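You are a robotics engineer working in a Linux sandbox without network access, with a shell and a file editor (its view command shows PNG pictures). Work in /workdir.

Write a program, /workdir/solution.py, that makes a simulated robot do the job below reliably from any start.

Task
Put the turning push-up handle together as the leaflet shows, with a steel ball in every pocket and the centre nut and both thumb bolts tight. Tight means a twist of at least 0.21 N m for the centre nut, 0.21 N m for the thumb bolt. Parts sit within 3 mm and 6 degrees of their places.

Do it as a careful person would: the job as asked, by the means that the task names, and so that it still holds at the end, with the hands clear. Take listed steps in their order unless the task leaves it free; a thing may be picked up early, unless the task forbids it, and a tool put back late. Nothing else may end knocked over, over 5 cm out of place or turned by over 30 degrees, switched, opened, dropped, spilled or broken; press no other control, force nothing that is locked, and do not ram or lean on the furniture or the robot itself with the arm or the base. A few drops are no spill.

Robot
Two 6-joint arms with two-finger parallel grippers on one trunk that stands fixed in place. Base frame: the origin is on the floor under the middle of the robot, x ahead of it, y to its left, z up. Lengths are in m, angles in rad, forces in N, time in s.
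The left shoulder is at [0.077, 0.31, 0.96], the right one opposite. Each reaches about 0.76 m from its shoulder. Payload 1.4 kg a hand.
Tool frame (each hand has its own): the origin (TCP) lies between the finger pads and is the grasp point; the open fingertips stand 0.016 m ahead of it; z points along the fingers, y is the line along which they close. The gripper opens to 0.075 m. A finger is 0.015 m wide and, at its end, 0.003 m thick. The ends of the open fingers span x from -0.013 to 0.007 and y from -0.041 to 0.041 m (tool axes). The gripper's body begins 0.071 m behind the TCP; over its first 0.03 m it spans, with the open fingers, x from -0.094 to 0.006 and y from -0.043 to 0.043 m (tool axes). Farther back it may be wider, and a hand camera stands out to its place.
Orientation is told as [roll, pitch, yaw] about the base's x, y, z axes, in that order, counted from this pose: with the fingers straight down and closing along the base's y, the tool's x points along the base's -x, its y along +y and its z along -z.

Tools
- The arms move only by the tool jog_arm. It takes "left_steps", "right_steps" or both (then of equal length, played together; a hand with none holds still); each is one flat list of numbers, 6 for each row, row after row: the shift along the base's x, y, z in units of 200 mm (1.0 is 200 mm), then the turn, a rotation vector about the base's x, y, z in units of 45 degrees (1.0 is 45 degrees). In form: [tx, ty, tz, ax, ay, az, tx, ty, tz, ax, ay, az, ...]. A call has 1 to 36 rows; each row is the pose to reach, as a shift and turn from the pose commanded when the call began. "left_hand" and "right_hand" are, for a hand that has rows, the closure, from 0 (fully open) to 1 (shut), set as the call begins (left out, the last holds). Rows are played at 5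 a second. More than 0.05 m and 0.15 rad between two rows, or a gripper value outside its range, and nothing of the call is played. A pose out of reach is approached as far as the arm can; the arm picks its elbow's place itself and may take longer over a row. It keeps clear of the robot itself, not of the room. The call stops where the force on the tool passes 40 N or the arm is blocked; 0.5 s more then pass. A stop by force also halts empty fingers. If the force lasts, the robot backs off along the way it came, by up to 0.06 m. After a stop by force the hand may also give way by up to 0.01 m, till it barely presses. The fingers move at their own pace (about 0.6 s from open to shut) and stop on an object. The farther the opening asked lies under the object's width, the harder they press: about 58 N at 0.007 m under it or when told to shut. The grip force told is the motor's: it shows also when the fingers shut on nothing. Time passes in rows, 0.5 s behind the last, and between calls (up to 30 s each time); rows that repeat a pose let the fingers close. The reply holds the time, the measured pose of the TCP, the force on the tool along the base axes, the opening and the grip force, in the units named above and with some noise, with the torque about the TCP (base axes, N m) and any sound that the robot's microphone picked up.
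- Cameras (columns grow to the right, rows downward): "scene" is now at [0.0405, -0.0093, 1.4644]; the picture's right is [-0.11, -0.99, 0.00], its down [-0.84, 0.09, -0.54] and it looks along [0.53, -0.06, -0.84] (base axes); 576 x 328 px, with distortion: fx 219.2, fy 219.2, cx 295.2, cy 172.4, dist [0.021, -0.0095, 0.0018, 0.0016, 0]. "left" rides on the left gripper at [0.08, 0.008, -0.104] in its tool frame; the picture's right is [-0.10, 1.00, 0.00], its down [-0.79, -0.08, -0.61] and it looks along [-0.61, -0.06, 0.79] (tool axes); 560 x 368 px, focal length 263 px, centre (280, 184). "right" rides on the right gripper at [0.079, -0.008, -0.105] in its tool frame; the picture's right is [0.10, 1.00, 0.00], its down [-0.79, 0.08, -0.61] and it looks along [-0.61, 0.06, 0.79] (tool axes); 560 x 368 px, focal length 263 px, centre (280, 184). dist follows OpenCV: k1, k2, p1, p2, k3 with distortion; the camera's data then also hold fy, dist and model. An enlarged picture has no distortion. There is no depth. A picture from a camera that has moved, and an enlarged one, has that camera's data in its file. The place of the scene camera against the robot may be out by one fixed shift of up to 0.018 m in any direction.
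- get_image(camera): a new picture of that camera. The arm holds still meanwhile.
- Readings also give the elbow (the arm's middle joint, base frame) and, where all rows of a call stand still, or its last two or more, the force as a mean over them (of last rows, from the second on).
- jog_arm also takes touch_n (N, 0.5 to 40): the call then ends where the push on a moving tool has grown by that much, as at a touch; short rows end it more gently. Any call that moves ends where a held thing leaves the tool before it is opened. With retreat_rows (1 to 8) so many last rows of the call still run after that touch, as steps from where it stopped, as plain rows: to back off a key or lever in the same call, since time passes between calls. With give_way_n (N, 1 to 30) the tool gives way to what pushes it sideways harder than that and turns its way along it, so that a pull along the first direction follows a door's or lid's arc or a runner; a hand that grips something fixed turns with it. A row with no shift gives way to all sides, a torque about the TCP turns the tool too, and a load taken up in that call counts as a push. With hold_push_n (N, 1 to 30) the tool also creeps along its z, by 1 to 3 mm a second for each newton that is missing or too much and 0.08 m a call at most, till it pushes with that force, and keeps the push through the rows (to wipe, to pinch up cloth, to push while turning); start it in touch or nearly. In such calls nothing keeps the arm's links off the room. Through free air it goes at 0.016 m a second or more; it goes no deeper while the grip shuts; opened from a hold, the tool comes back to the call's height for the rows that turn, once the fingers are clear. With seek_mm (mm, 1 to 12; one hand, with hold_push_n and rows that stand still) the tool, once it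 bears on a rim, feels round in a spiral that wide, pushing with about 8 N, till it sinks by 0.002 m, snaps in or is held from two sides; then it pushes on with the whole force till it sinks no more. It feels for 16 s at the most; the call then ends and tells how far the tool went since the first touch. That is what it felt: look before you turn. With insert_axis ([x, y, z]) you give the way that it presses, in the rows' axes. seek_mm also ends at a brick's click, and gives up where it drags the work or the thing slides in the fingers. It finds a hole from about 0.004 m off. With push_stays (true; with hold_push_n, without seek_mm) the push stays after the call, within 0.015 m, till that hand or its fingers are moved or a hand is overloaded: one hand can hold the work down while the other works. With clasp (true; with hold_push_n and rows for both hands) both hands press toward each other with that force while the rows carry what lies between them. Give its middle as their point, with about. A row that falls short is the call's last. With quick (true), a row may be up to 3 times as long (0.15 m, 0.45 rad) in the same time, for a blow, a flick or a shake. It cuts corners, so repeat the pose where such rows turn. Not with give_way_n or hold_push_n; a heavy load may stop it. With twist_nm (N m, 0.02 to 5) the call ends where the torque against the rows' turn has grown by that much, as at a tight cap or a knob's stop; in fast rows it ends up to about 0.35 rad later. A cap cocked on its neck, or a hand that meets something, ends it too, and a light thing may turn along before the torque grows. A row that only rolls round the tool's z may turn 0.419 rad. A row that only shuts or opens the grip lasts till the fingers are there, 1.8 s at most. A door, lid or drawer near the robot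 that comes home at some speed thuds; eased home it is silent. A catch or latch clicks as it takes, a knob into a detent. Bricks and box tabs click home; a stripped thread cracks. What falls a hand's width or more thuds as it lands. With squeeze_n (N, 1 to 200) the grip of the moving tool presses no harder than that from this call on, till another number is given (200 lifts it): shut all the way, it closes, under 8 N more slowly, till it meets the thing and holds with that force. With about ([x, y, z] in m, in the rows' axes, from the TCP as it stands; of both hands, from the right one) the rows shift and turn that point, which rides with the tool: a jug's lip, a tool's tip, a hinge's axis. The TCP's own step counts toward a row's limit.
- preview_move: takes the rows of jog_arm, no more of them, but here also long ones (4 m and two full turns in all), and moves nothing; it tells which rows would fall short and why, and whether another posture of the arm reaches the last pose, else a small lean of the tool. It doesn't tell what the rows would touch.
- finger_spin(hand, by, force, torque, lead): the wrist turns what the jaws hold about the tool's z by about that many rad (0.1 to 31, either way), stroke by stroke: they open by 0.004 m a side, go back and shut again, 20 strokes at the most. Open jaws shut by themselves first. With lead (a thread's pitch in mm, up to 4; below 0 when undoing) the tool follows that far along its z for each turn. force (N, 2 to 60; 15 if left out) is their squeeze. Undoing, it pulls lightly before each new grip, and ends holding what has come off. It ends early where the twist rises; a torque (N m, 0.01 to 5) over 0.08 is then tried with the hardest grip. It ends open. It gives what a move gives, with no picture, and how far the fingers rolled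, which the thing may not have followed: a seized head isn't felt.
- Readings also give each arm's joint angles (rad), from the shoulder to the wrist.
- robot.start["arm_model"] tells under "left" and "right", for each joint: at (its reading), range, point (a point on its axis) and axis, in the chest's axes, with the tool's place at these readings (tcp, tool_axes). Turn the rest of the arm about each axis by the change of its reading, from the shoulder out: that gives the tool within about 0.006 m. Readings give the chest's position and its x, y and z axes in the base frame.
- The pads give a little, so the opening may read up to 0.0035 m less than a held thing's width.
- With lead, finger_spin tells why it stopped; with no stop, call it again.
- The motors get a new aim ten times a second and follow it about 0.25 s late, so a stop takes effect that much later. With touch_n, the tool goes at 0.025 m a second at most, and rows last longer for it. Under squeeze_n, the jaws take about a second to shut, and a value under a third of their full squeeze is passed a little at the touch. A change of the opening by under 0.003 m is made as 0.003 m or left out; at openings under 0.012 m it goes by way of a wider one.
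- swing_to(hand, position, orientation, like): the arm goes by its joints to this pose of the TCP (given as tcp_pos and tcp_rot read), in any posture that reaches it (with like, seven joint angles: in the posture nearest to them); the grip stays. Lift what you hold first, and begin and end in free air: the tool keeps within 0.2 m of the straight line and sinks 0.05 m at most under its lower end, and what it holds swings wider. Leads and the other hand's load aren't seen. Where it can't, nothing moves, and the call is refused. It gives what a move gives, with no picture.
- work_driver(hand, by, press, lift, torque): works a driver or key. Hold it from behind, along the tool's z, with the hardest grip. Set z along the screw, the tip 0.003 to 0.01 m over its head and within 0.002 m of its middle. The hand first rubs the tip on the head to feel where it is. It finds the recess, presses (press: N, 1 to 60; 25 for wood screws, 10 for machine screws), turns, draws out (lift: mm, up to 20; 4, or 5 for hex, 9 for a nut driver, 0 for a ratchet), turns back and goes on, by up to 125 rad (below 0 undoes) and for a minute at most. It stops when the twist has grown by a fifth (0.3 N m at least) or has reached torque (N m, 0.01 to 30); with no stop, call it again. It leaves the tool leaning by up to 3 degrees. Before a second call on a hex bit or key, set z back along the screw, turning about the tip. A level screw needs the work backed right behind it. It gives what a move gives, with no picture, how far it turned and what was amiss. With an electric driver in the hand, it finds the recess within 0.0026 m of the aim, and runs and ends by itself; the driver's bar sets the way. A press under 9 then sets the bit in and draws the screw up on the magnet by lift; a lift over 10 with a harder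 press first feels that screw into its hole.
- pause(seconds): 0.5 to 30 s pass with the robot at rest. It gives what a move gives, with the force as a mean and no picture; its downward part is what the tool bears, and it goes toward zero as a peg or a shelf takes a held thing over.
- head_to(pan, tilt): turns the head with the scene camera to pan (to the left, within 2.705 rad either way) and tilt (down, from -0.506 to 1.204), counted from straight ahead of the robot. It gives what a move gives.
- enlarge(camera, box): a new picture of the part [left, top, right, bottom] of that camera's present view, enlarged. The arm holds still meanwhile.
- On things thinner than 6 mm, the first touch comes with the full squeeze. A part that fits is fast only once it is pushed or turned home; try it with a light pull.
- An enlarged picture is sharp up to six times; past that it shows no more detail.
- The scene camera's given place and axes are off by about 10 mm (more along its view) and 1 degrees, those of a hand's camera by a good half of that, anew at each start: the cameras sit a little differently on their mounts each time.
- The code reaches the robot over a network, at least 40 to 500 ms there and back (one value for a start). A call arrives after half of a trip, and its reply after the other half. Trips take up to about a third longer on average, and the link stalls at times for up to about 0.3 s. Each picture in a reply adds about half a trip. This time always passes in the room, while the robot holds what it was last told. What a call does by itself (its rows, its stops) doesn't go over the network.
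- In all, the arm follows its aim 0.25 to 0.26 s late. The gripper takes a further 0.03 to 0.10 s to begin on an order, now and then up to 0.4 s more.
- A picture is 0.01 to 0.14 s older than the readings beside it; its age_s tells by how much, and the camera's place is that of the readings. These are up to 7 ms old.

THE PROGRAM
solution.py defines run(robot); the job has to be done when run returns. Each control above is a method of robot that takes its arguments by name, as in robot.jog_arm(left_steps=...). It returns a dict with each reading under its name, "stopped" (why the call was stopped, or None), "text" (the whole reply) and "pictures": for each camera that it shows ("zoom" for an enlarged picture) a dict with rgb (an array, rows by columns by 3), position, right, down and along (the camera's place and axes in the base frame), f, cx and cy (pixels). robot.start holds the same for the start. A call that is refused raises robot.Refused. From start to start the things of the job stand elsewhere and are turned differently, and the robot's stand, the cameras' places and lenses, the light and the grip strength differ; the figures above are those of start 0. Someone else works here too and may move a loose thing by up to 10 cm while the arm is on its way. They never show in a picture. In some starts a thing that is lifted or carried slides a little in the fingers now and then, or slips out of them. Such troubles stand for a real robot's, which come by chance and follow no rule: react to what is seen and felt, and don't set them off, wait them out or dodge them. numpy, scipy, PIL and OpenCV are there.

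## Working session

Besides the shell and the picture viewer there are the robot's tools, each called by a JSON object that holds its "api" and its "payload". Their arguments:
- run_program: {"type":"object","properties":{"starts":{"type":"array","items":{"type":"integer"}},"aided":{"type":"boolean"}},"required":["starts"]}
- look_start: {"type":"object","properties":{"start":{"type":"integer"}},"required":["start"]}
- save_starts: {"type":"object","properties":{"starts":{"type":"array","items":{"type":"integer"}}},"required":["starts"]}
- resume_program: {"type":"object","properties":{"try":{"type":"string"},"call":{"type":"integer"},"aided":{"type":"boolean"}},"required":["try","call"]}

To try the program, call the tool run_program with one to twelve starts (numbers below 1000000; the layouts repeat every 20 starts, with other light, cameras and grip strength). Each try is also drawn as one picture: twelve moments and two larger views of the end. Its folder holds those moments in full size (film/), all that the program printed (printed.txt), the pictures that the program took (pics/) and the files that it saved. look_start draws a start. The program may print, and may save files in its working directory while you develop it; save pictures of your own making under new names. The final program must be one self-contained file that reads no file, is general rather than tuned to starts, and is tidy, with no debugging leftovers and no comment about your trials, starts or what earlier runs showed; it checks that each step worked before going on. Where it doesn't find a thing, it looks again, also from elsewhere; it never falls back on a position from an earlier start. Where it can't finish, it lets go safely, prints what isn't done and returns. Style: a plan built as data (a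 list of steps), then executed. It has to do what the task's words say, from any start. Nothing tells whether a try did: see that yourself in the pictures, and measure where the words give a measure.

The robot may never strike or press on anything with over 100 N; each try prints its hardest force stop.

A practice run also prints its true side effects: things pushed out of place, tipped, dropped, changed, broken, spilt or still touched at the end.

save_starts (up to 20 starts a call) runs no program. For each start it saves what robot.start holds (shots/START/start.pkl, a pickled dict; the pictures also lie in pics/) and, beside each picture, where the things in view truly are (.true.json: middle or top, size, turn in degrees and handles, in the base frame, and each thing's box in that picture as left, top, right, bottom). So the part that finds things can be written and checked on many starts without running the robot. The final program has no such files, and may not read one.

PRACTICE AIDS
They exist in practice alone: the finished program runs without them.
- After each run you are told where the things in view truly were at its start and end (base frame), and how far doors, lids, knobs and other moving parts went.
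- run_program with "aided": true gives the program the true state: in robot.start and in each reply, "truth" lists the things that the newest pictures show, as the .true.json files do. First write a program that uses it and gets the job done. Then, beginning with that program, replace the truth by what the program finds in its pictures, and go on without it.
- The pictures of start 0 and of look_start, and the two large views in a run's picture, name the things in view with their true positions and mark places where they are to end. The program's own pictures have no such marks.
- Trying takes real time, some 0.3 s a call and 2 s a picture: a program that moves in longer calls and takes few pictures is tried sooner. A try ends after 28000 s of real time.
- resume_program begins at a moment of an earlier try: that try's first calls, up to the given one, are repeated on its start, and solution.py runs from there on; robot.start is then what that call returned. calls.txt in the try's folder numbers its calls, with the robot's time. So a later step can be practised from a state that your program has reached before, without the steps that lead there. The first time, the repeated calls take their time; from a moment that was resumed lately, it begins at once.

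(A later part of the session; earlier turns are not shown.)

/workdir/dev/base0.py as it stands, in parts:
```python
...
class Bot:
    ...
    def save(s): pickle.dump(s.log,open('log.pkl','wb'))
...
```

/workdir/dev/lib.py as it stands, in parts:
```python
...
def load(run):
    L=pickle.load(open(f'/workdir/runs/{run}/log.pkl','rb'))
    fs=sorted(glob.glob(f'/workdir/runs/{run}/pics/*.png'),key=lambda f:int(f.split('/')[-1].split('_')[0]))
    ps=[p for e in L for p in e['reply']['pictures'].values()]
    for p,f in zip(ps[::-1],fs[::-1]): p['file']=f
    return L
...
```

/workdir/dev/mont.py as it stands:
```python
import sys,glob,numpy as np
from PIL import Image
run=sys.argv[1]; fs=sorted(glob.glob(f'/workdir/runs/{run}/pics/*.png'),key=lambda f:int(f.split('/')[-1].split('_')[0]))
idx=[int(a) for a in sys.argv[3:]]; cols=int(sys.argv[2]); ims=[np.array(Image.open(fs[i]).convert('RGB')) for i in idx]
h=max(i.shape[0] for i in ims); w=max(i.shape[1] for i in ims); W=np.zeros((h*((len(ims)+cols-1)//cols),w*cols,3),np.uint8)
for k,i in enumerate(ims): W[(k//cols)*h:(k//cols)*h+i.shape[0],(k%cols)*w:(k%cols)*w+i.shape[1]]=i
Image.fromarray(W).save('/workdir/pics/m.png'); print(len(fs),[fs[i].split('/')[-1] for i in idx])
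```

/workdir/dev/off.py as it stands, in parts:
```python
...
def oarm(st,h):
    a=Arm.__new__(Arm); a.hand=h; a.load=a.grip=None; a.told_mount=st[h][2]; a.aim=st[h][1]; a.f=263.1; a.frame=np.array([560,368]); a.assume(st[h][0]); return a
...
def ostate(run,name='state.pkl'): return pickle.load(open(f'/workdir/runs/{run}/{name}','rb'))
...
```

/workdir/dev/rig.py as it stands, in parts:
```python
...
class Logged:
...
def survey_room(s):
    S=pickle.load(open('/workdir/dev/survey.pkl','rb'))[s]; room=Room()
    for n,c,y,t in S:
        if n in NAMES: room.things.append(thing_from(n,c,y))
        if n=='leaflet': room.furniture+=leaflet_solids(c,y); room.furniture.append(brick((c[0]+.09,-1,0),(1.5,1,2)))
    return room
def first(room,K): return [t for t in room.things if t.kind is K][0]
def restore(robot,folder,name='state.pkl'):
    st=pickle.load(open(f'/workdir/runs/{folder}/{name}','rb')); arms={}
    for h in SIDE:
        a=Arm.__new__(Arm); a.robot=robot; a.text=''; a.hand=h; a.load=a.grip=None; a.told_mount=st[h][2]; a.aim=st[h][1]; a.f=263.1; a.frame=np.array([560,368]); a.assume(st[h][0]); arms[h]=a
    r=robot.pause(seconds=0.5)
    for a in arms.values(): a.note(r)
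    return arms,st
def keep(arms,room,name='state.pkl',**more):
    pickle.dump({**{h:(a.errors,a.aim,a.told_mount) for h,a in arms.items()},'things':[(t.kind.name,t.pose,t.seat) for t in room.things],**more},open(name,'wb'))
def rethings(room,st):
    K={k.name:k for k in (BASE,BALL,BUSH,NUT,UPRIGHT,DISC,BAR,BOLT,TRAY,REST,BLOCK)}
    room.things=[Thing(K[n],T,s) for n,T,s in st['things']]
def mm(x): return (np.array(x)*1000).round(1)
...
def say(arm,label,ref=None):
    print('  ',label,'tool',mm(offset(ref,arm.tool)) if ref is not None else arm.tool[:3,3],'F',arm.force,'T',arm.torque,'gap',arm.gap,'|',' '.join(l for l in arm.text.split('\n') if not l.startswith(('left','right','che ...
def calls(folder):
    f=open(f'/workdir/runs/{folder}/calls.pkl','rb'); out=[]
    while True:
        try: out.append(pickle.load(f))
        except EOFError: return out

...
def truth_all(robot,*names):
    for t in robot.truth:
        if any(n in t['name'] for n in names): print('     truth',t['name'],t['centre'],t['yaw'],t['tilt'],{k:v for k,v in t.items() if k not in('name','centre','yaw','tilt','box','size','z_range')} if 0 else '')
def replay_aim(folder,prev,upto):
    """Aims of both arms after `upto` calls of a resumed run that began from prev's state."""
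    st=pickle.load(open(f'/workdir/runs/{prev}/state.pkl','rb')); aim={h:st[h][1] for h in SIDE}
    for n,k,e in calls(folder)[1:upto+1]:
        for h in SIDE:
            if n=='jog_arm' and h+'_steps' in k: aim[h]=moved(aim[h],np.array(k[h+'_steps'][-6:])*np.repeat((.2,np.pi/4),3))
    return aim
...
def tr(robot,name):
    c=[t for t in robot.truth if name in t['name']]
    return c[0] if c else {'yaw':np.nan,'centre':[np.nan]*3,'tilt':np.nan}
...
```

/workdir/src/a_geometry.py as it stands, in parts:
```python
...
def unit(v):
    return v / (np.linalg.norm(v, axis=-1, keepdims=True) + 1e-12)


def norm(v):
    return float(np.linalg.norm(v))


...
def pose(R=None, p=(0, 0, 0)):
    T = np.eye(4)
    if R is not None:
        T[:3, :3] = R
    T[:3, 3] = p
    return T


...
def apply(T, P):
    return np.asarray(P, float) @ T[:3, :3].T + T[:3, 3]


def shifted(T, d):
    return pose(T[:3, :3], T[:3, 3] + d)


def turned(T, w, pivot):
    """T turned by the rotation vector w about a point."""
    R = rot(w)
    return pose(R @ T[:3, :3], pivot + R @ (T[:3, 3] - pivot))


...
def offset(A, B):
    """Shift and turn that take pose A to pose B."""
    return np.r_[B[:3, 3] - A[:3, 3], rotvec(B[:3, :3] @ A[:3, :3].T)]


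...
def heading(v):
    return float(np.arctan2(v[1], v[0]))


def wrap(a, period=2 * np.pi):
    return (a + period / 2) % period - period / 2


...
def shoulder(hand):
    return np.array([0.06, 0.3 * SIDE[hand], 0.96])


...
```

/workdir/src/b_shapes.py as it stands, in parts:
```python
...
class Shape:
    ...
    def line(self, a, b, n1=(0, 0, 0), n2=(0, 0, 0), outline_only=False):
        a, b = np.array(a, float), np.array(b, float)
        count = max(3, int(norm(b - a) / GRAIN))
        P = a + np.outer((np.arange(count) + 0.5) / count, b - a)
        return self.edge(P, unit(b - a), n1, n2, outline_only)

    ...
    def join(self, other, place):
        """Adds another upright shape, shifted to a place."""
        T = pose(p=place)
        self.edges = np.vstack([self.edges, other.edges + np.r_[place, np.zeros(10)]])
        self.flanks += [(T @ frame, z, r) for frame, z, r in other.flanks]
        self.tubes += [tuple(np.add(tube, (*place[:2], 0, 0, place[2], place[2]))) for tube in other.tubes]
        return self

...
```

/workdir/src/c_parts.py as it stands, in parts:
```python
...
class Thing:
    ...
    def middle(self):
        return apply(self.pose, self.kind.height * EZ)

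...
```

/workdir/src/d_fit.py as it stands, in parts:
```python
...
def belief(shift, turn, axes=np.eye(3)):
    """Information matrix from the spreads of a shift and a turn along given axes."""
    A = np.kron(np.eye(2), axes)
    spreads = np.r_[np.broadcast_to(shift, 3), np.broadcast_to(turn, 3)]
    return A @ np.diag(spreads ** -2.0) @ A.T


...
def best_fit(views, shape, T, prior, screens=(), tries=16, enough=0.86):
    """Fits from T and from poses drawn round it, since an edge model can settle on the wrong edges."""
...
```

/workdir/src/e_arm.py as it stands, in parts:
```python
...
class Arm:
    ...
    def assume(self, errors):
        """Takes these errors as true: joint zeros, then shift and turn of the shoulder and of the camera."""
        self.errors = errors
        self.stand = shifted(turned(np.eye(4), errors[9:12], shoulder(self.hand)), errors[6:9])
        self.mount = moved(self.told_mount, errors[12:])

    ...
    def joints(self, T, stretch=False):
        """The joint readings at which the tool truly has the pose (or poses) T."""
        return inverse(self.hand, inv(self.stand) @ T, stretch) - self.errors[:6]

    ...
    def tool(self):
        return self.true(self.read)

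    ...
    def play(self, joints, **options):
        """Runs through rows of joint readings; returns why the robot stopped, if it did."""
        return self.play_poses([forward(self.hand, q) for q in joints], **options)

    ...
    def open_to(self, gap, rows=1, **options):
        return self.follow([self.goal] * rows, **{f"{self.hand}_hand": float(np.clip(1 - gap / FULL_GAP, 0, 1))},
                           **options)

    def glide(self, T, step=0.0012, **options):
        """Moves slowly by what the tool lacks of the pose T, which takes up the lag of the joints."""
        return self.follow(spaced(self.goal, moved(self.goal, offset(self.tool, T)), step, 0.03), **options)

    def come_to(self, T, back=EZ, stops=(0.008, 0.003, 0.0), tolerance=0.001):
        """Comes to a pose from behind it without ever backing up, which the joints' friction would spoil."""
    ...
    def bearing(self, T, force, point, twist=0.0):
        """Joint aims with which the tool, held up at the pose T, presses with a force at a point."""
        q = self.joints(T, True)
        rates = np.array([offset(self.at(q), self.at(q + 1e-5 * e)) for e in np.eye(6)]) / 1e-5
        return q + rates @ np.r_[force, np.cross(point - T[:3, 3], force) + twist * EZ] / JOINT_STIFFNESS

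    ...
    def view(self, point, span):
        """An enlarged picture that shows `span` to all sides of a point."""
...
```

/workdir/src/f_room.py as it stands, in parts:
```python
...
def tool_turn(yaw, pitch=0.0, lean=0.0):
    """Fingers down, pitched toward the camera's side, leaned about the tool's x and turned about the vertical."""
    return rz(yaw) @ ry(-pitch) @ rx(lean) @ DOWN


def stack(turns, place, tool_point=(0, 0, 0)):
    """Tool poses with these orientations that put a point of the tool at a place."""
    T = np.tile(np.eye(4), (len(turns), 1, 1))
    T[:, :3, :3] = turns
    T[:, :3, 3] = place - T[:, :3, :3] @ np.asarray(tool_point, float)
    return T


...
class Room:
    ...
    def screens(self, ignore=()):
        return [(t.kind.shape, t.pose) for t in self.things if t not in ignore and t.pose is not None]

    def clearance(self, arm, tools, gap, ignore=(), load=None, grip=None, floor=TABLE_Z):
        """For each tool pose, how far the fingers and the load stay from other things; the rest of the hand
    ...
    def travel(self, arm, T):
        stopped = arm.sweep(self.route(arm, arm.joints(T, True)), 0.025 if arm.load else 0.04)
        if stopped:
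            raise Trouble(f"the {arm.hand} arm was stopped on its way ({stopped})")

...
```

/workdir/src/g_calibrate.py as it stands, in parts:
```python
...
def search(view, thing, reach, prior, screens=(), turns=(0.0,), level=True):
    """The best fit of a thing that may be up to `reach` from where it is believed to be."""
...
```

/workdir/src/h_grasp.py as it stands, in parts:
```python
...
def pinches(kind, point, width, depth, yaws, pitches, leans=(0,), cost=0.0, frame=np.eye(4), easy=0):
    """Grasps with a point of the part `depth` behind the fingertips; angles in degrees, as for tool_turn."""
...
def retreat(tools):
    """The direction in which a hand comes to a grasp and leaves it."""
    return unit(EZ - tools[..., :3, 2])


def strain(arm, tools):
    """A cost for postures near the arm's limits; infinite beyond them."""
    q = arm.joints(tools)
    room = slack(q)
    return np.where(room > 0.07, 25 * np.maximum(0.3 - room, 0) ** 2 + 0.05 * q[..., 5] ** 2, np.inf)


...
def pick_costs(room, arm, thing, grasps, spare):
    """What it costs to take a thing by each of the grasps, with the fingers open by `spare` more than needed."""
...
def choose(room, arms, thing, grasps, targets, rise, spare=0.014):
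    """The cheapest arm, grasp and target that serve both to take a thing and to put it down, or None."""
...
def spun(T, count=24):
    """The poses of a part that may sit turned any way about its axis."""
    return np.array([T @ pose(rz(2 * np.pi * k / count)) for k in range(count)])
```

```bash
cd /workdir; cat > dev/t23.py <<'E'
exec(open('/workdir/dev/off.py').read())
st=ostate('036_start10'); room=survey_room(10); rethings(room,st); room.furniture=[]
a=oarm(st,'right'); a.assume(np.zeros(18)); a.gap=.04
room.things=[]
def lying(c,h): R=rz(h)@ry(82*DEG); return pose(R,np.r_[c,.7485]-R[:,2]*.0455)
t0=time.time()
def gr(point,width,depth,pitches,leans=(0,)):
    return pinches(BOLT,point,width,depth,range(0,360,10),pitches,leans)
sets={'head+':gr((0,0,.085),.029,.007,(50,55,60,65,70,80)),'head-':gr((0,0,.085),.029,.007,(-55,-60,-65,-70,-80)),
 'headany':gr((0,0,.085),.029,.006,range(-140,141,10)),
 'shank':gr((0,0,.062),.006,.004,range(-140,141,10))+gr((0,0,.045),.006,.004,range(-140,141,10)),
 'shanklow':gr((0,0,.025),.006,.003,range(-140,141,10))}
print(time.time()-t0,{k:len(g.cost) for k,g in sets.items()})
for k,g in sets.items():
    g.cost[:]=0; print(k); row=[]
    for h in range(0,181,15):
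        best=0
        for d in np.arange(.74,.3,-.01):
            b=Thing(BOLT,lying(np.array([.06+d,-.3]),(180+h)*DEG))  # h: heading of head->tip relative to outward
            if np.isfinite(pick_costs(room,a,b,g,.012)).any(): best=d; break
        row.append(f'{h}:{best:.2f}')
    print('  ',' '.join(row))
S=pickle.load(open('dev/survey.pkl','rb'))
for s in S:
    print(s,[(np.round(c[:2],2).tolist(),round(min(norm(np.array(c[:2])-shoulder(h)[:2]) for h in SIDE),2)) for n,c,y,t in S[s] if 'bolt' in n])
E
python dev/t23.py
```

```text
0.2761955261230469 {'head+': 216, 'head-': 180, 'headany': 1044, 'shank': 1224, 'shanklow': 792}
head+
   0:0.00 15:0.00 30:0.00 45:0.40 60:0.65 75:0.63 90:0.60 105:0.57 120:0.54 135:0.51 150:0.47 165:0.45 180:0.43
head-
   0:0.64 15:0.65 30:0.65 45:0.64 60:0.62 75:0.61 90:0.62 105:0.61 120:0.42 135:0.00 150:0.00 165:0.00 180:0.00
headany
   0:0.70 15:0.71 30:0.70 45:0.67 60:0.66 75:0.63 90:0.62 105:0.63 120:0.63 135:0.64 150:0.65 165:0.65 180:0.65
shank
   0:0.67 15:0.67 30:0.67 45:0.67 60:0.69 75:0.70 90:0.69 105:0.70 120:0.67 135:0.68 150:0.69 165:0.68 180:0.69
shanklow
   0:0.65 15:0.64 30:0.63 45:0.61 60:0.59 75:0.58 90:0.57 105:0.59 120:0.63 135:0.63 150:0.65 165:0.67 180:0.67
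0 [([0.54, -0.24], 0.48), ([0.7, -0.18], 0.65)]
1 [([0.41, -0.31], 0.35), ([0.46, -0.24], 0.41)]
2 [([0.49, -0.33], 0.43), ([0.72, -0.07], 0.7)]
3 [([0.53, -0.23], 0.47), ([0.56, -0.09], 0.55)]
4 [([0.5, -0.23], 0.44), ([0.51, -0.11], 0.49)]
5 [([0.66, -0.11], 0.63), ([0.67, -0.0], 0.68)]
6 [([0.53, -0.25], 0.47), ([0.69, -0.5], 0.66)]
7 [([0.32, -0.26], 0.26), ([0.57, -0.26], 0.51)]
8 [([0.53, -0.16], 0.49), ([0.71, -0.02], 0.71)]
9 [([0.66, -0.42], 0.61), ([0.66, -0.22], 0.61)]
10 [([0.55, -0.34], 0.49), ([0.61, -0.16], 0.57)]
11 [([0.48, -0.34], 0.42), ([0.59, -0.34], 0.53)]
12 [([0.37, -0.44], 0.34), ([0.65, -0.24], 0.59)]
13 [([0.44, -0.36], 0.38), ([0.65, -0.14], 0.61)]
14 [([0.5, -0.28], 0.44), ([0.6, -0.17], 0.55)]
15 [([0.53, -0.22], 0.48), ([0.7, -0.29], 0.64)]
16 [([0.52, -0.24], 0.47), ([0.54, -0.44], 0.5)]
17 [([0.62, -0.42], 0.58), ([0.67, -0.32], 0.61)]
18 [([0.66, -0.1], 0.63), ([0.72, -0.18], 0.67)]
19 [([0.53, -0.33], 0.47), ([0.66, -0.15], 0.62)]
```

```bash
cd /workdir; cat > solution.py <<'E'
exec(open('/workdir/dev/rig.py').read())
def run(robot):
    robot=Logged(robot); room=survey_room(10)
    arms,st=restore(robot,'036_start10'); rethings(room,st); base=first(room,BASE); disc=first(room,DISC); bar=first(room,BAR)
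    bolts=[t for t in room.things if t.kind is BOLT]; arm=arms['right']
    yaw=heading(bar.pose[:3,0]); R=rz(yaw)@rx(np.pi*(bar.pose[2,2]<0)); bar.pose=pose(rz(yaw),np.r_[bar.pose[:2,3],.8477])
    sets=[pinches(BOLT,(0,0,.085),.029,.007,range(0,360,10),(-55,-60,-65,-70),easy=-60),pinches(BOLT,(0,0,.055),.006,.0045,range(0,360,10),(50,55,60,65,70,80),easy=60)]
    for b,G,side in zip(bolts[::-1] if bolts[0].middle[0]>.58 else bolts,sets,(1,-1)):
        def seat(): return pose(None,apply(bar.pose,(side*SOCKET_X,0,BAR_HALF)))
        o=choose(room,[arm],b,G,shifted(seat(),-.03*EZ)@spun(np.eye(4),36),.045); print('choice',o and (o[0],o[3],arm.joints(o[4]@o[2])/DEG))
        _,_,g,w,tg=o
        T=b.pose@g; arm.open_to(w+.016); room.travel(arm,shifted(T,.045*retreat(T)))
        for back in (.045,.015):
            if back<.04: arm.line(shifted(T,back*retreat(T)))
            v=arm.view(b.middle,.055); f=best_fit([v],BOLT.shape,b.pose,belief([.003,.003,.0005],[.05,.01,.05],np.eye(3))*0+belief([.003,.003,.001],1)+belief(1,[.02,.04,.2],b.pose[:3,:3]),room.screens([b]),enough=.75)
            print(' look',round(f.quality,2),f.count,mm(offset(b.pose,f.pose))); b.pose=f.pose; T=b.pose@g
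        arm.come_to(T,retreat(T)); print(' at grasp',mm(offset(T,arm.tool)))
        arm.open_to(0,5,squeeze_n=25); print(' gap',arm.gap); arm.load,arm.grip=b,inv(arm.tool)@b.pose
        arm.line(shifted(arm.goal,.05*retreat(T)),.01)
        def held():
            v=arm.view(apply(arm.held,.04*EZ),.06); T=arm.held; F=arm.tool[:3,:3]; piv=apply(arm.tool,(0,0,.009))
            f=best_fit([v],BOLT.shape,T,belief(.004,[.06,.06,.3],T[:3,:3]),tries=24); g2=inv(v.tool)@f.pose; print(' held',round(f.quality,2),f.count,mm(offset(arm.grip,g2)),arm.gap); arm.grip=g2; b.pose=arm.held
        held()
        def level(): 
            c=spun(seat(),72); k=np.argmin([norm(offset(x@inv(arm.grip),tg@g)[3:]) for x in c]); return c[k]@inv(arm.grip)
        room.travel(arm,shifted(level(),.015*EZ))
        for k in range(2):
            held(); v=arm.view(seat()[:3,3],.03); v.screens.append((BOLT.shape,v.tool@arm.grip))
            f=search(v,bar,.006,belief([.004,.004,.001],[.01,.01,.02])); print(' bar',round(f.quality,2),f.count,mm(apply(f.pose,(side*SOCKET_X,0,BAR_HALF))-seat()[:3,3])); bar.pose=f.pose
            arm.come_to(shifted(level(),(.008,.002)[k]*EZ),stops=(0.,))
        say(arm,'over',level()); L=level()
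        for d in (-.005,-.012,-.018,-.026,-.034):
            arm.glide(shifted(L,d*EZ)) if d>-.011 else arm.line(shifted(arm.goal,-.007*EZ),.0015); say(arm,str(d),L)
        arm.view(b.middle,.08); truth_all(robot,'bolt')
        arm.open_to(.045,4); arm.load=arm.grip=None; b.pose=shifted(seat(),-.07*EZ); b.seat='bolt'
        arm.line(shifted(arm.goal,.05*unit(-arm.tool[:3,2]*(1,1,0)+.5*EZ)),.01); arm.view(apply(b.pose,.07*EZ),.05); truth_all(robot,'bolt','bar')
    keep(arms,room); print('calls',robot.n)
E
```

```text
(no output)
```

{"api": "resume_program", "payload": {"try": "036_start10", "call": 533, "aided": true}}

```text
start 10: the program crashed; ended at 972 s after 30 calls; force stops 0; side effects: none; picture: runs/037_start10/film.png
truly, at the start (base frame, m): handle base middle [0.48, -0.025, 0.767], turned -90.0 degrees; steel ball middle [0.29, 0.172, 0.748], turned 173.0 degrees; steel ball middle [0.336, 0.04, 0.748], turned 17.0 degrees; steel ball middle [0.391, 0.312, 0.748], turned 170.0 degrees; steel ball middle [0.477, 0.204, 0.748], turned -116.0 degrees; steel ball middle [0.346, 0.172, 0.756], turned -14.0 degrees; steel ball middle [0.305, -0.012, 0.748], turned 50.0 degrees; bronze bush middle [0.494, 0.101, 0.753], turned -49.0 degrees; turning disc middle [0.377, -0.262, 0.753], turned 4.0 degrees; grip bar middle [0.653, -0.262, 0.756], turned 82.0 degrees; upright middle [0.344, 0.285, 0.77], turned -175.0 degrees; upright middle [0.48, 0.252, 0.77], turned 96.0 degrees; centre nut middle [0.332, -0.107, 0.748], turned 3.0 degrees; thumb bolt middle [0.607, -0.155, 0.749], turned 20.0 degrees; thumb bolt middle [0.552, -0.341, 0.749], turned -86.0 degrees; leaflet middle [0.654, 0.115, 0.882], turned -90.0 degrees
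truly, at the end (base frame, m): handle base middle [0.483, -0.022, 0.767], turned -92.0 degrees; turning disc middle [0.484, -0.021, 0.781], turned 32.0 degrees; grip bar middle [0.484, -0.022, 0.848], turned 31.0 degrees; upright middle [0.531, 0.007, 0.815], turned 151.0 degrees; upright middle [0.436, -0.05, 0.815], turned 131.0 degrees; centre nut middle [0.483, -0.022, 0.786], turned 36.0 degrees; thumb bolt middle [0.607, -0.155, 0.749], turned 20.0 degrees; thumb bolt middle [0.531, 0.008, 0.83], turned -100.0 degrees; leaflet middle [0.654, 0.115, 0.882], turned -90.0 degrees; pencil middle [0.37, 0.7, 0.964], turned -100.0 degrees
choice (np.float64(0.2479558619221402), np.float64(0.029), array([  14.9599,   63.6155,  -36.0411,  -39.4675,   64.4015, -100.3532]))
 look 0.59 137 [ -1.1  -2.4   0.3   1.9   3.6 -23.5]
 look 0.86 122 [ -2.6  -2.6  -0.1  -4.8  11.6 -33. ]
 at grasp [-0.6 -0.4 -0.3  0.  -0.  -2.9]
 gap 0.0277
 held 0.92 101 [ 0.2 -1.3  0.1  5.2  2.  -2.9] 0.0277
 held 0.88 100 [ -0.1   1.2   0.9  23.1   0.4 -25.3] 0.0274
 bar 0.83 191 [-1.3  3.3  0.1]
 held 0.91 100 [-0.1 -0.3  0.2  3.5  0.7  2.3] 0.0274
 bar 0.82 222 [-0.3  0.7  0.2]
   over tool [ 0.1  0.1  0.8 -0.4  0.7  1. ] F [ 1.4  0.2 -1.5] T [-0.01  0.03 -0.02] gap 0.0274 | 
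   -0.005 tool [-1.6 -0.1 -4.8  0.   3.4 -0.6] F [ 2.1 -1.  -0.6] T [ 0.   -0.01  0.06] gap 0.0274 | 
   -0.012 tool [-0.4  0.3 -7.1  1.3 -7.5 -0.1] F [-0.1 -0.5 -0.3] T [0.03 0.02 0.01] gap 0.0274 | 
   -0.018 tool [ -0.7  -0.1 -15.1   0.7  -5.1  -3.6] F [ 0.9 -0.3 -0.3] T [0.04 0.06 0.01] gap 0.0274 | 
   -0.026 tool [ -0.8   0.2 -18.7   2.9 -10.2  -2.4] F [ 1.  -0.3 -0.4] T [0.03 0.04 0.  ] gap 0.0274 | 
   -0.034 tool [ -1.1  -0.3 -26.6   1.8 -10.4  -4.4] F [1.3 0.  0.5] T [-0.01  0.03 -0.02] gap 0.0274 | 
     truth thumb bolt [0.607, -0.155, 0.749] 20.0 81 
     truth thumb bolt [0.53, 0.006, 0.873] -100.0 1 
     truth grip bar [0.484, -0.022, 0.848] 31.0 0 
     truth thumb bolt [0.607, -0.155, 0.749] 20.0 81 
     truth thumb bolt [0.531, 0.008, 0.83] -100.0 0 
choice None
Traceback (most recent call last):
  File "solution.py", line 11, in run
    _,_,g,w,tg=o
    ^^^^^^^^^^
TypeError: cannot unpack non-iterable NoneType object
```

```bash
cd /workdir; cat > dev/t24.py <<'E'
exec(open('/workdir/dev/off.py').read())
st=ostate('036_start10'); room=survey_room(10); rethings(room,st)
a=oarm(st,'right'); a.gap=.04
b=[t for t in room.things if t.kind is BOLT and t.middle[0]>.58][0]; bar=first(room,BAR)
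G=pinches(BOLT,(0,0,.055),.006,.0045,range(0,360,10),(50,55,60,65,70,80),easy=60); print(len(G.cost))
c=pick_costs(room,a,b,G,.014); print(np.sort(c)[:10]); T=b.pose@G.tools; s=strain(a,T); print(np.sort(s)[:10]); k=np.argsort(s+10*(T[:,2,2]>-.8))[:10]; print(room.clearance(a,T[k],.02,[b]),T[k][:,2,2], room.furniture[0][0][:3,3])
E
python dev/t24.py; python dev/mont.py 037_start10 3 0 1 2 4 5 6 7 8 9 >/dev/null; python -c "
from PIL import Image; i=Image.open('/workdir/pics/m.png'); i.resize((i.width*2//3,i.height*2//3)).save('/workdir/pics/m.png')"
```

```text
0
[]
[]Traceback (most recent call last):
  File "/workdir/dev/t24.py", line 6, in <module>
    c=pick_costs(room,a,b,G,.014); print(np.sort(c)[:10]); T=b.pose@G.tools; s=strain(a,T); print(np.sort(s)[:10]); k=np.argsort(s+10*(T[:,2,2]>-.8))[:10]; print(room.clearance(a,T[k],.02,[b]),T[k][:,2,2], room.furniture[0][0][:3,3])
                                                                                                                                                                  ~~~~~~~~~~~~~~^^^^^^^^^^^^^^^^
  File "/workdir/src/f_room.py", line 68, in clearance
    gaps = np.minimum(distance_to(self.solids(tuple(ignore) + (load,)), P), P[..., 2] - floor)
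                      ~~~~~~~~~~~^^^^^^^^^^^^^^^^^^^^^^^^^^^^^^^^^^^^^^^^^
  File "/workdir/src/c_parts.py", line 123, in distance_to
    low, high = flat.min(0), flat.max(0)
                ~~~~~~~~^^^
    return umr_minimum(a, axis, None, out, keepdims, initial, where)
ValueError: zero-size array to reduction operation minimum which has no identity
```

View /workdir/pics/m.png

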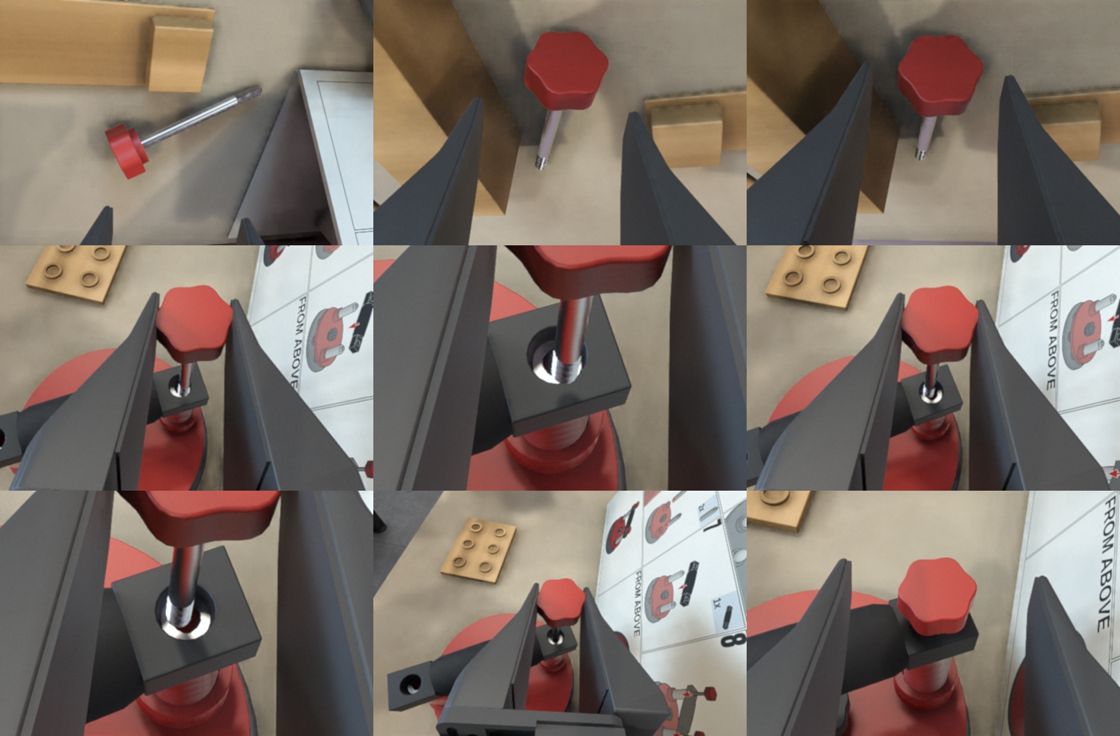

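```bash
cd /workdir; ls runs/020_start10 runs/021_start10 | head -30; for r in 020 021; do ls runs/${r}_start10/*.py 2>/dev/null && cat runs/${r}_start10/*.py; done; tail -25 runs/021_start10/printed.txt | cut -c1-220
```

```text
runs/020_start10:
calls.pkl
calls.txt
film
film.png
pics
printed.txt
solution.py
state.pkl

runs/021_start10:
calls.pkl
calls.txt
film
film.png
pics
printed.txt
solution.py
runs/020_start10/solution.py
exec(open('/workdir/dev/rig.py').read())
def run(robot):
    robot=Logged(robot); room=survey_room(10)
    arms,st=restore(robot,'019_start10'); rethings(room,st); base=first(room,BASE); disc=first(room,DISC); t=first(room,NUT)
    arm=arms['right']; y0=st['y0']; z=st['z']-.003; c=t.pose[:2,3]+(-.001,.002); fix=np.zeros(3)
    def at(yaw,z): return stack([tool_turn(yaw,12*DEG)],np.r_[c,z+.011],(0.0005,0,.010))[0]
    for k in range(16):
        arm.follow([at(y0,z-.003)]*4,right_hand=1.0,squeeze_n=20); A=arm.tool; T0=arm.torque
        s=arm.follow([at(y0-a,z-.003) for a in np.linspace(0,120*DEG,16)[1:]],twist_nm=.15); B=arm.tool
        D=B@inv(A); ax=np.linalg.lstsq(np.eye(2)-D[:2,:2],D[:2,3]+D[:2,2]*(z+.011),rcond=None)[0]
        say(arm,f'turned {rotvec(D[:3,:3])[2]/DEG:.0f} axis {mm(ax-c)} T0 {T0[2]}',at(y0-120*DEG,z))
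        if s: break
        c=c+.7*(ax-c); z-=.0004
        arm.open_to(.04,3)
        arm.follow([shifted(at(y0-a,z),fix*a/2.1*0+fix) for a in np.linspace(120*DEG,0,16)[1:]]); e=(arm.tool-at(y0,z))[:3,3]; print('     back',mm(e)); fix-=.5*e
    arm.view(t.middle,.05); truth_all(robot,'nut','base','disc')
    keep(arms,room,c=c,z=z); print('checkpoint',robot.n)
    arm.follow([arm.goal]*2,squeeze_n=200,right_hand=1.0); say(arm,'hard',B)
    for k in range(14):
        arm.follow(spaced(arm.goal,turned(arm.goal,-.04*EZ,np.r_[c,z]),1,.02)); say(arm,'more',B); arm.view(t.middle,.05); truth_all(robot,'nut','base')
runs/021_start10/solution.py
exec(open('/workdir/dev/rig.py').read())
def run(robot):
    robot=Logged(robot); room=survey_room(10)
    arms,st=restore(robot,'020_start10'); rethings(room,st); base=first(room,BASE); disc=first(room,DISC); t=first(room,NUT)
    arm=arms['right']; c=st['c']; z=st['z']
    def at(yaw,z): return stack([tool_turn(yaw,12*DEG)],np.r_[c,z+.011],(0.0005,0,.010))[0]
    out=heading(t.middle-shoulder('right')); y0=out+25*DEG; y0+=wrap(58*DEG-y0,60*DEG); print((y0-out)/DEG)
    arm.open_to(.04,3); arm.line(at(y0,z+.003)); arm.come_to(at(y0,z)); arm.follow([arm.goal]*4,right_hand=1.0,squeeze_n=200); B=arm.tool; say(arm,'grip',B)
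    arm.follow([arm.goal]*25,hold_push_n=20); say(arm,'push',B); print(mm(offset(arm.tool,arm.goal)))
    for k in range(26):
        arm.play_poses(spaced(arm.aim,turned(arm.aim,-.03*EZ,arm.read[:3,3]),1,.015)+[turned(arm.aim,-.03*EZ,arm.read[:3,3])]*2); arm.view(t.middle,.05)
        say(arm,f"rel {wrap(tr(robot,'nut')['yaw']-tr(robot,'base')['yaw'],360):.0f} base {tr(robot,'base')['yaw']}",B)
    arm.open_to(.04,3); say(arm,'open',B); arm.let_up(.04); say(arm,'up',B)
   rel 145 base -91.0 tool [  1.    2.   -4.4 -34.4  25.3 -94. ] F [-3.5 -2.4 20.3] T [-0.1   0.23  0.24] gap 0.0299 | 
   rel 144 base -91.0 tool [   0.8    2.    -4.7  -37.7   24.1 -123.6] F [-6.1 -4.8 19. ] T [-0.03  0.24  0.3 ] gap 0.0299 | 
   rel 143 base -91.0 tool [   1.5    1.7   -4.7  -40.    27.4 -146.7] F [-5.4 -5.5 19.4] T [-0.03  0.16  0.26] gap 0.0299 | 
   rel 143 base -91.0 tool [   1.6    2.1   -4.5  -38.9   24.5 -174.3] F [-4.1 -2.3 19.6] T [-0.07  0.2   0.3 ] gap 0.0295 | 
   rel 142 base -91.0 tool [   2.2    2.1   -4.7  -42.    24.6 -209.3] F [-5.4 -3.4 17.9] T [-0.06  0.35  0.26] gap 0.0295 | 
   rel 142 base -91.0 tool [   2.5    2.6   -4.8  -39.    22.9 -242.2] F [-2.1 -2.1 20.4] T [-0.06  0.33  0.27] gap 0.0295 | 
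   rel 142 base -91.0 tool [   2.9    2.9   -4.9  -38.5   19.6 -276.2] F [-3.3 -2.3 19.5] T [-0.11  0.36  0.16] gap 0.0295 | 
   rel 142 base -91.0 tool [   3.1    3.5   -5.   -38.6   17.8 -312.5] F [-5.9 -3.  17.7] T [-0.04  0.36  0.12] gap 0.0292 | 
   rel 142 base -91.0 tool [   3.5    3.6   -4.9  -38.5   18.  -331.8] F [-5.7 -3.7 19.7] T [-0.04  0.16  0.17] gap 0.0292 | 
   rel 142 base -91.0 tool [   3.8    3.7   -5.2  -39.3   18.3 -355.6] F [-4.9 -4.3 18.4] T [-0.04  0.26  0.22] gap 0.0292 | 
   rel 142 base -91.0 tool [   4.1    3.8   -5.5  -38.4   15.7 -375.3] F [-4.  -4.1 18.9] T [-0.04  0.38  0.31] gap 0.0292 | 
   rel 140 base -91.0 tool [   4.4    4.    -5.3  -38.7   13.4 -403.9] F [-2.9 -2.2 19.1] T [-0.13  0.29  0.35] gap 0.0292 | 
   rel 139 base -91.0 tool [   4.2    3.9   -5.4  -38.7   15.2 -424.9] F [-4.7 -4.3 17.6] T [0.01 0.26 0.35] gap 0.0292 | 
   rel 138 base -91.0 tool [   4.5    4.1   -5.4  -38.9   14.5 -454.1] F [-5.7 -4.2 17.7] T [-0.06  0.34  0.42] gap 0.0292 | 
   rel 137 base -91.0 tool [   4.7    4.1   -5.1  -38.7   13.3 -481. ] F [-2.2 -2.1 18.7] T [-0.07  0.44  0.42] gap 0.0292 | 
   rel 135 base -91.0 tool [   4.7    4.4   -5.3  -38.    11.7 -506.4] F [-4.2 -4.8 18.7] T [0.2  0.45 0.43] gap 0.0292 | 
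   rel 135 base -92.0 tool [   4.9    4.1   -5.4  -38.6   11.4 -533.6] F [-8.3 -7.3 18.4] T [0.13 0.19 0.6 ] gap 0.0292 | 
   rel 134 base -92.0 tool [   5.2    4.5   -5.6  -38.7   11.9 -563. ] F [-9.6 -7.  16.9] T [0.2  0.07 0.46] gap 0.0292 | 
   rel 133 base -92.0 tool [   4.9    4.4   -5.3  -37.6   11.9 -584.9] F [-4.5 -4.  18.5] T [0.02 0.35 0.52] gap 0.0292 | 
   rel 131 base -92.0 tool [   5.5    4.8   -5.5  -38.5   10.6 -616. ] F [-3.1 -2.9 18.7] T [-0.03  0.32  0.53] gap 0.0292 | 
   rel 130 base -92.0 tool [   5.7    4.6   -5.6  -38.6    9.6 -642.8] F [-5.3 -4.4 17.6] T [0.18 0.3  0.57] gap 0.0292 | 
   rel 129 base -92.0 tool [   5.8    4.9   -5.6  -35.2    7.3 -663.6] F [-1.9 -3.  19.2] T [0.1  0.39 0.58] gap 0.0292 | 
   rel 128 base -92.0 tool [   6.     5.    -5.4  -37.4    8.3 -695. ] F [-2.2 -2.9 18.1] T [0.21 0.39 0.6 ] gap 0.0292 | 
   open tool [   7.6    4.7   -7.6  -35.2    2.1 -740.2] F [-3.6 -3.3 17.1] T [0.25 0.26 0.2 ] gap 0.04 | 
   up tool [  15.8   10.    36.6  -11.2  -18.  -773.6] F [-4.9 -3.3 -0.6] T [0.08 0.   0.07] gap 0.0403 | 
```

```bash
cd /workdir; cat > solution.py <<'E'
exec(open('/workdir/dev/rig.py').read())
def run(robot):
    robot=Logged(robot); room=survey_room(10)
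    arms,st=restore(robot,'036_start10'); rethings(room,st); base=first(room,BASE); disc=first(room,DISC); bar=first(room,BAR)
    for h,a in replay_aim('037_start10','036_start10',30).items(): arms[h].aim=a
    arm=arms['right']; b=[t for t in room.things if t.kind is BOLT and t.middle[0]<.58][0]
    bar.pose=pose(rz(heading(bar.pose[:3,0])),np.r_[bar.pose[:2,3],.8477]); hub=bar.pose[:3,3]*(1,1,0)
    side=np.sign(bar.pose[0,0]); b.pose=pose(None,apply(bar.pose,(side*SOCKET_X,0,0))*(1,1,0)+.7845*EZ)
    riders=[t for t in room.things if t.kind in(DISC,BAR,UPRIGHT)]+[b]
    def spin(a):
        for t in riders: t.pose=turned(t.pose,a*EZ,hub)
    def knob(): return apply(b.pose,(BOLT_LENGTH-.004)*EZ)
    def at(yaw,pitch,p=None): return stack([tool_turn(yaw,pitch)],knob() if p is None else p,(0.0005,0,.016-.0045))[0]
    def look(reach=.005):
        v=arm.view(knob(),.02+reach); f=search(v,b,reach,belief([.004,.004,.002],[.003,.003,.5]),room.screens([b]),(0,.35,.7),level=False)
        d=(f.pose-b.pose)[:3,3]; t=min([t for t in robot.truth if 'bolt' in t['name']],key=lambda t:-t['centre'][2])
        print(' look',round(f.quality,2),f.count,mm(d),'z',round(f.pose[2,3],4),'spin',round(heading(f.pose[:3,0])/DEG%60),'truth',t['centre'],t['yaw'],t['tilt'],'bar',tr(robot,'bar')['yaw'],tr(robot,'bar')['centre'])
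        if f.quality>.4:
            spin(wrap(heading(f.pose[:3,3]-hub)-heading(b.pose[:3,3]-hub))); b.pose=pose(rz(heading(f.pose[:3,0])),f.pose[:3,3])
    out=heading(hub-shoulder('right'))
    room.travel(arm,shifted(at(out,30*DEG),.025*EZ)); look(.008); arm.come_to(shifted(at(out,30*DEG),.01*EZ)); look(); arm.come_to(at(out,30*DEG))
    arm.open_to(0,5,squeeze_n=6); say(arm,'grip',at(out,30*DEG)); lag=arm.lag()
    todo=wrap(out+np.pi-heading(knob()-hub)); print('swing',todo/DEG)
    arm.play([arm.joints(at(out,30*DEG,apply(turned(np.eye(4),a*EZ,hub),knob())),True)+lag for a in np.linspace(0,todo,30)]); spin(todo); say(arm,'swung',at(out,30*DEG))
    arm.open_to(.04,3); look(.008); P=12*DEG
    arm.line(shifted(at(out+45*DEG,P),.008*EZ)); look(); keep(arms,room); print('checkpoint',robot.n)
    for k in range(26):
        arm.come_to(at(out+45*DEG,P),stops=(0.,)); arm.open_to(0,4,squeeze_n=20); A=arm.tool; lag=arm.lag(); T0=arm.torque; g=arm.gap
        s=arm.play([arm.bearing(at(out+a*DEG,P),-1.5*EZ,knob())+lag for a in np.linspace(45,-45,12)[1:]],twist_nm=.15)
        say(arm,f'{k} turned {offset(A,arm.tool)[5]/DEG:.0f} T0 {T0[2]} g {g}',at(out-45*DEG,P))
        if s: break
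        arm.open_to(.04,2); arm.play([arm.joints(shifted(at(out+a*DEG,P),.005*EZ))+lag*0 for a in np.linspace(-45,45,12)[1:]]); look()
    keep(arms,room,'state2.pkl'); print('calls',robot.n)
E
```

```text
(no output)
```

{"api": "resume_program", "payload": {"try": "037_start10", "call": 563, "aided": true}}

```text
start 10: the program crashed; ended at 1365 s after 189 calls; force stops 0; side effects: none; picture: runs/038_start10/film.png
truly, at the start (base frame, m): handle base middle [0.48, -0.025, 0.767], turned -90.0 degrees; steel ball middle [0.29, 0.172, 0.748], turned 173.0 degrees; steel ball middle [0.336, 0.04, 0.748], turned 17.0 degrees; steel ball middle [0.391, 0.312, 0.748], turned 170.0 degrees; steel ball middle [0.477, 0.204, 0.748], turned -116.0 degrees; steel ball middle [0.346, 0.172, 0.756], turned -14.0 degrees; steel ball middle [0.305, -0.012, 0.748], turned 50.0 degrees; bronze bush middle [0.494, 0.101, 0.753], turned -49.0 degrees; turning disc middle [0.377, -0.262, 0.753], turned 4.0 degrees; grip bar middle [0.653, -0.262, 0.756], turned 82.0 degrees; upright middle [0.344, 0.285, 0.77], turned -175.0 degrees; upright middle [0.48, 0.252, 0.77], turned 96.0 degrees; centre nut middle [0.332, -0.107, 0.748], turned 3.0 degrees; thumb bolt middle [0.607, -0.155, 0.749], turned 20.0 degrees; thumb bolt middle [0.552, -0.341, 0.749], turned -86.0 degrees; leaflet middle [0.654, 0.115, 0.882], turned -90.0 degrees
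truly, at the end (base frame, m): handle base middle [0.479, -0.01, 0.767], turned -85.0 degrees; turning disc middle [0.479, -0.009, 0.781], turned 42.0 degrees; grip bar middle [0.479, -0.009, 0.848], turned 43.0 degrees; upright middle [0.52, 0.029, 0.816], turned 158.0 degrees; upright middle [0.439, -0.046, 0.815], turned 153.0 degrees; centre nut middle [0.479, -0.01, 0.786], turned 44.0 degrees; thumb bolt middle [0.607, -0.155, 0.749], turned 20.0 degrees; thumb bolt middle [0.52, 0.028, 0.83], turned -101.0 degrees; leaflet middle [0.654, 0.115, 0.882], turned -90.0 degrees; pencil middle [0.37, 0.7, 0.964], turned -100.0 degrees
1.0 0 bar 43.0 [0.479, -0.009, 0.848]
   18 turned -90 T0 -0.01 g 0.0 tool [-4.  -0.4 -5.4 -9.6 36.3  3.8] F [-1.5 -2.4 -1.7] T [ 0.03 -0.06  0.04] gap 0.0 | 
 look 0.29 143 [ 0.9 -4.1 -3.8] z 0.7815 spin 13 truth [0.52, 0.028, 0.83] -101.0 0 bar 43.0 [0.479, -0.009, 0.848]
   19 turned -89 T0 0.0 g 0.0 tool [-3.5  0.7 -3.  -8.8 30.1  8.3] F [-4.  -2.  -2.2] T [ 0.06 -0.05  0.04] gap 0.0 | 
 look 0.28 136 [-2.9 -1.6 -1.3] z 0.784 spin 17 truth [0.52, 0.028, 0.83] -101.0 0 bar 43.0 [0.479, -0.009, 0.848]
   20 turned -90 T0 0.03 g 0.0 tool [-1.1 -0.  -2.4 -4.9 24.2  7.4] F [0.8 0.6 0.7] T [-0.02  0.02  0.09] gap 0.0 | 
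 look 0.24 132 [-3.5  2.6  2.2] z 0.7875 spin 28 truth [0.52, 0.028, 0.83] -101.0 0 bar 43.0 [0.479, -0.009, 0.848]
   21 turned -90 T0 -0.01 g 0.0 tool [-2.6  0.4 -5.1 -6.5 26.6  6.9] F [-0.7 -1.1 -1.4] T [ 0.01 -0.02  0.01] gap 0.0 | 
 look 0.32 136 [-3.  -1.5 -1.7] z 0.7835 spin 14 truth [0.52, 0.028, 0.83] -101.0 0 bar 43.0 [0.479, -0.009, 0.848]
   22 turned -90 T0 0.03 g 0.0 tool [-2.2 -0.1 -3.1 -8.1 22.9 10.8] F [ 1.2  0.8 -0.1] T [0.04 0.   0.03] gap 0.0 | 
 look 0.31 135 [-3.5 -1.8 -1.3] z 0.784 spin 13 truth [0.52, 0.028, 0.83] -101.0 0 bar 43.0 [0.479, -0.009, 0.848]
   23 turned -90 T0 0.0 g 0.0 tool [-3.5  1.6 -3.3 -8.5 26.9 10.5] F [-6.3 -4.6 -1.4] T [0.04 0.03 0.09] gap 0.0 | 
 look 0.3 133 [-3.3 -1.5 -1.9] z 0.7833 spin 25 truth [0.52, 0.028, 0.83] -101.0 0 bar 43.0 [0.479, -0.009, 0.848]
Traceback (most recent call last):
  File "solution.py", line 29, in run
    s=arm.play([arm.bearing(at(out+a*DEG,P),-1.5*EZ,knob())+lag for a in np.linspace(45,-45,12)[1:]],twist_nm=.15)
  File "/workdir/src/e_arm.py", line 67, in play
    return self.play_poses([forward(self.hand, q) for q in joints], **options)
           ~~~~~~~~~~~~~~~^^^^^^^^^^^^^^^^^^^^^^^^^^^^^^^^^^^^^^^^^^^^^^^^^^^^
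  File "/workdir/src/e_arm.py", line 73, in play_poses
    reply = self.robot.jog_arm(**{f"{self.hand}_steps": np.ravel(steps).round(6).tolist()}, **options)
  File "<string>", line 15, in call
Refused: row 1 steps farther than a row can; nothing moved
```

```bash
cd /workdir; head -14 runs/038_start10/printed.txt | cut -c1-200; python dev/mont.py 038_start10 3 0 1 2 3 4 5 >/dev/null; python -c "
from PIL import Image; i=Image.open('/workdir/pics/m.png'); i.resize((i.width*2//3,i.height*2//3)).save('/workdir/pics/m.png')"
```

```text
 look 0.76 146 [-2.2  3.3  0.8] z 0.7853 spin 20 truth [0.531, 0.008, 0.83] -99.0 0 bar 32.0 [0.483, -0.021, 0.848]
 look 0.74 219 [ 0.7 -0.7 -0.1] z 0.7853 spin 17 truth [0.531, 0.008, 0.83] -99.0 0 bar 32.0 [0.483, -0.021, 0.848]
   grip tool [ 0.9 -0.3 -1.7  3.   0.8 -1.4] F [-0.6  0.4  0. ] T [ 0.03 -0.03  0.  ] gap 0.0281 | 
swing 179.3053080400828
   swung tool [  31.3   32.5   32.6  137.1 -140.4   16. ] F [1.2 0.9 2.1] T [ 0.24 -0.03  0.06] gap 0.0281 | 
 look 0.36 144 [-3.8  2.8 -0.9] z 0.7843 spin 43 truth [0.52, 0.028, 0.83] -101.0 0 bar 43.0 [0.479, -0.009, 0.848]
 look 0.32 142 [ 1.1 -3.2 -4.2] z 0.781 spin 13 truth [0.52, 0.028, 0.83] -101.0 0 bar 43.0 [0.479, -0.009, 0.848]
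checkpoint 17
   0 turned -90 T0 0.04 g 0.0 tool [-2.1  2.  -2.8 -7.3 22.6  9. ] F [-5.5 -3.6 -1.8] T [ 0.05 -0.03  0.06] gap 0.0 | 
 look 0.28 131 [-2.6  3.   2.6] z 0.7879 spin 29 truth [0.52, 0.028, 0.83] -101.0 0 bar 43.0 [0.479, -0.009, 0.848]
   1 turned -90 T0 -0.01 g 0.0 tool [-3.5 -1.1 -3.1 -8.7 30.1 10.3] F [-0.5 -0.1  1. ] T [0.01 0.02 0.06] gap 0.0 | 
 look 0.28 131 [-2.3  4.   1.7] z 0.7869 spin 28 truth [0.52, 0.028, 0.83] -101.0 0 bar 43.0 [0.479, -0.009, 0.848]
   2 turned -90 T0 -0.03 g 0.0 tool [-1.5  1.1 -2.2 -3.4 21.9  7.8] F [6.9 4.4 1.5] T [-0.12  0.06  0.07] gap 0.0 | 
 look 0.32 132 [-3.2 -1.6 -1.8] z 0.7835 spin 22 truth [0.52, 0.028, 0.83] -101.0 0 bar 43.0 [0.479, -0.009, 0.848]
```

View /workdir/pics/m.png

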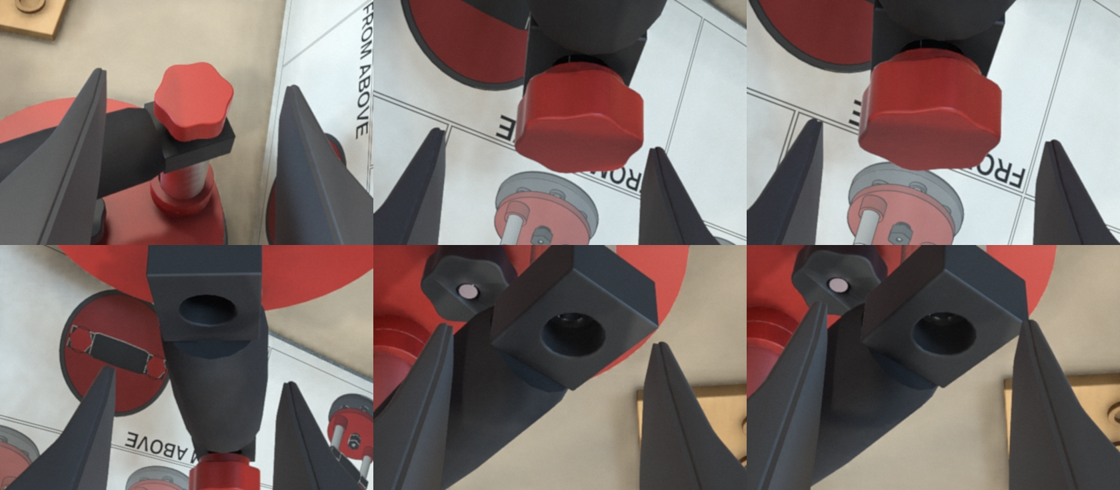

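```bash
cd /workdir; python - <<'E'
exec(open('/workdir/dev/off.py').read())
C=calls('038_start10')
for i in range(9,15):
    n,k,e=C[i]; print(i,n,{a:(len(b)//6 if isinstance(b,list) else b) for a,b in k.items()},e.get('stopped'),e.get('right_tcp_pos'),e.get('right_ft_force'),e.get('right_finger_gap'),e.get('clock'))
    if n=='jog_arm' and len(k['right_steps'])>100: print(e['text'][:1500]); print(np.array(k['right_steps']).reshape(-1,6)[::4])
E
```

```text
9 jog_arm {'right_steps': 3} None [0.525, 0.0116, 0.8963] [-4.1, -2.1, -0.9] 0.0446 988.4
10 jog_arm {'right_steps': 7} None [0.5257, 0.01, 0.891] [0.4, 0.3, 0.7] 0.0446 990.6
11 jog_arm {'right_steps': 5} None [0.526, 0.0097, 0.8868] [0.5, 0.5, 0.9] 0.0446 992.4
12 jog_arm {'right_steps': 5, 'right_hand': 1.0, 'squeeze_n': 6} None [0.5268, 0.0095, 0.8843] [-0.6, 0.4, 0.0] 0.0281 995.3
13 jog_arm {'right_steps': 30} None [0.4653, -0.0188, 0.9196] [1.2, 0.9, 2.1] 0.0281 1002.2
clock: 1002.2
left_tcp_pos: [0.2565, 0.4014, 0.9966]
left_tcp_rot: [-0.033, -0.051, -0.037]
left_ft_force: [-0.4, 0.1, -0.8]
left_ft_torque: [-0.01, -0.02, -0.01]
left_finger_gap: 0.032
left_grip_force: 0.1
left_joint angles: [-0.426, -0.072, 0.0, 1.822, 1.361, 1.518, -0.463]
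left_elbow: [0.0613, 0.3, 1.2231]
right_tcp_pos: [0.4653, -0.0188, 0.9196]
right_tcp_rot: [0.033, -0.749, 0.585]
right_ft_force: [1.2, 0.9, 2.1]
right_ft_torque: [0.24, -0.03, 0.06]
right_finger_gap: 0.0281
right_grip_force: 6.6
right_joint angles: [0.597, 0.398, 0.0, 1.728, 0.269, 1.546, 0.009]
right_elbow: [0.1611, -0.2311, 1.203]
right joints allow a turn about the tool's z of: [2.094, -2.094]
chest position: [-0.0, 0.0, 0.9599]
chest axes: [[1.0, 0.0, 0.0], [0.0, 1.0, -0.0001], [0.0, 0.0001, 1.0]]
head pan, tilt: [0.108, 1.087]
[[-0.0045  0.0015  0.0086 -0.0038 -0.001   0.0017]
 [-0.0904  0.0847  0.0088 -0.0025  0.0002  0.0017]
 [-0.2017  0.1253  0.0087 -0.0015  0.0013  0.0018]
 [-0.3182  0.1157  0.0082 -0.0008  0.002   0.0018]
 [-0.4185  0.0575  0.0074 -0.0005  0.0023  0.0018]
 [-0.484  -0.0388  0.0065 -0.0009  0.0019  0.0018]
 [-0.5024 -0.1556  0.0058 -0.0019  0.0008  0.0017]
 [-0.4703 -0.2715  0.0052 -0.0033 -0.0006  0.0017]]
14 jog_arm {'right_steps': 3, 'right_hand': 0.4666666666666667} None [0.4381, -0.045, 0.8927] [-0.8, -0.3, 0.8] 0.04 1003.5
```

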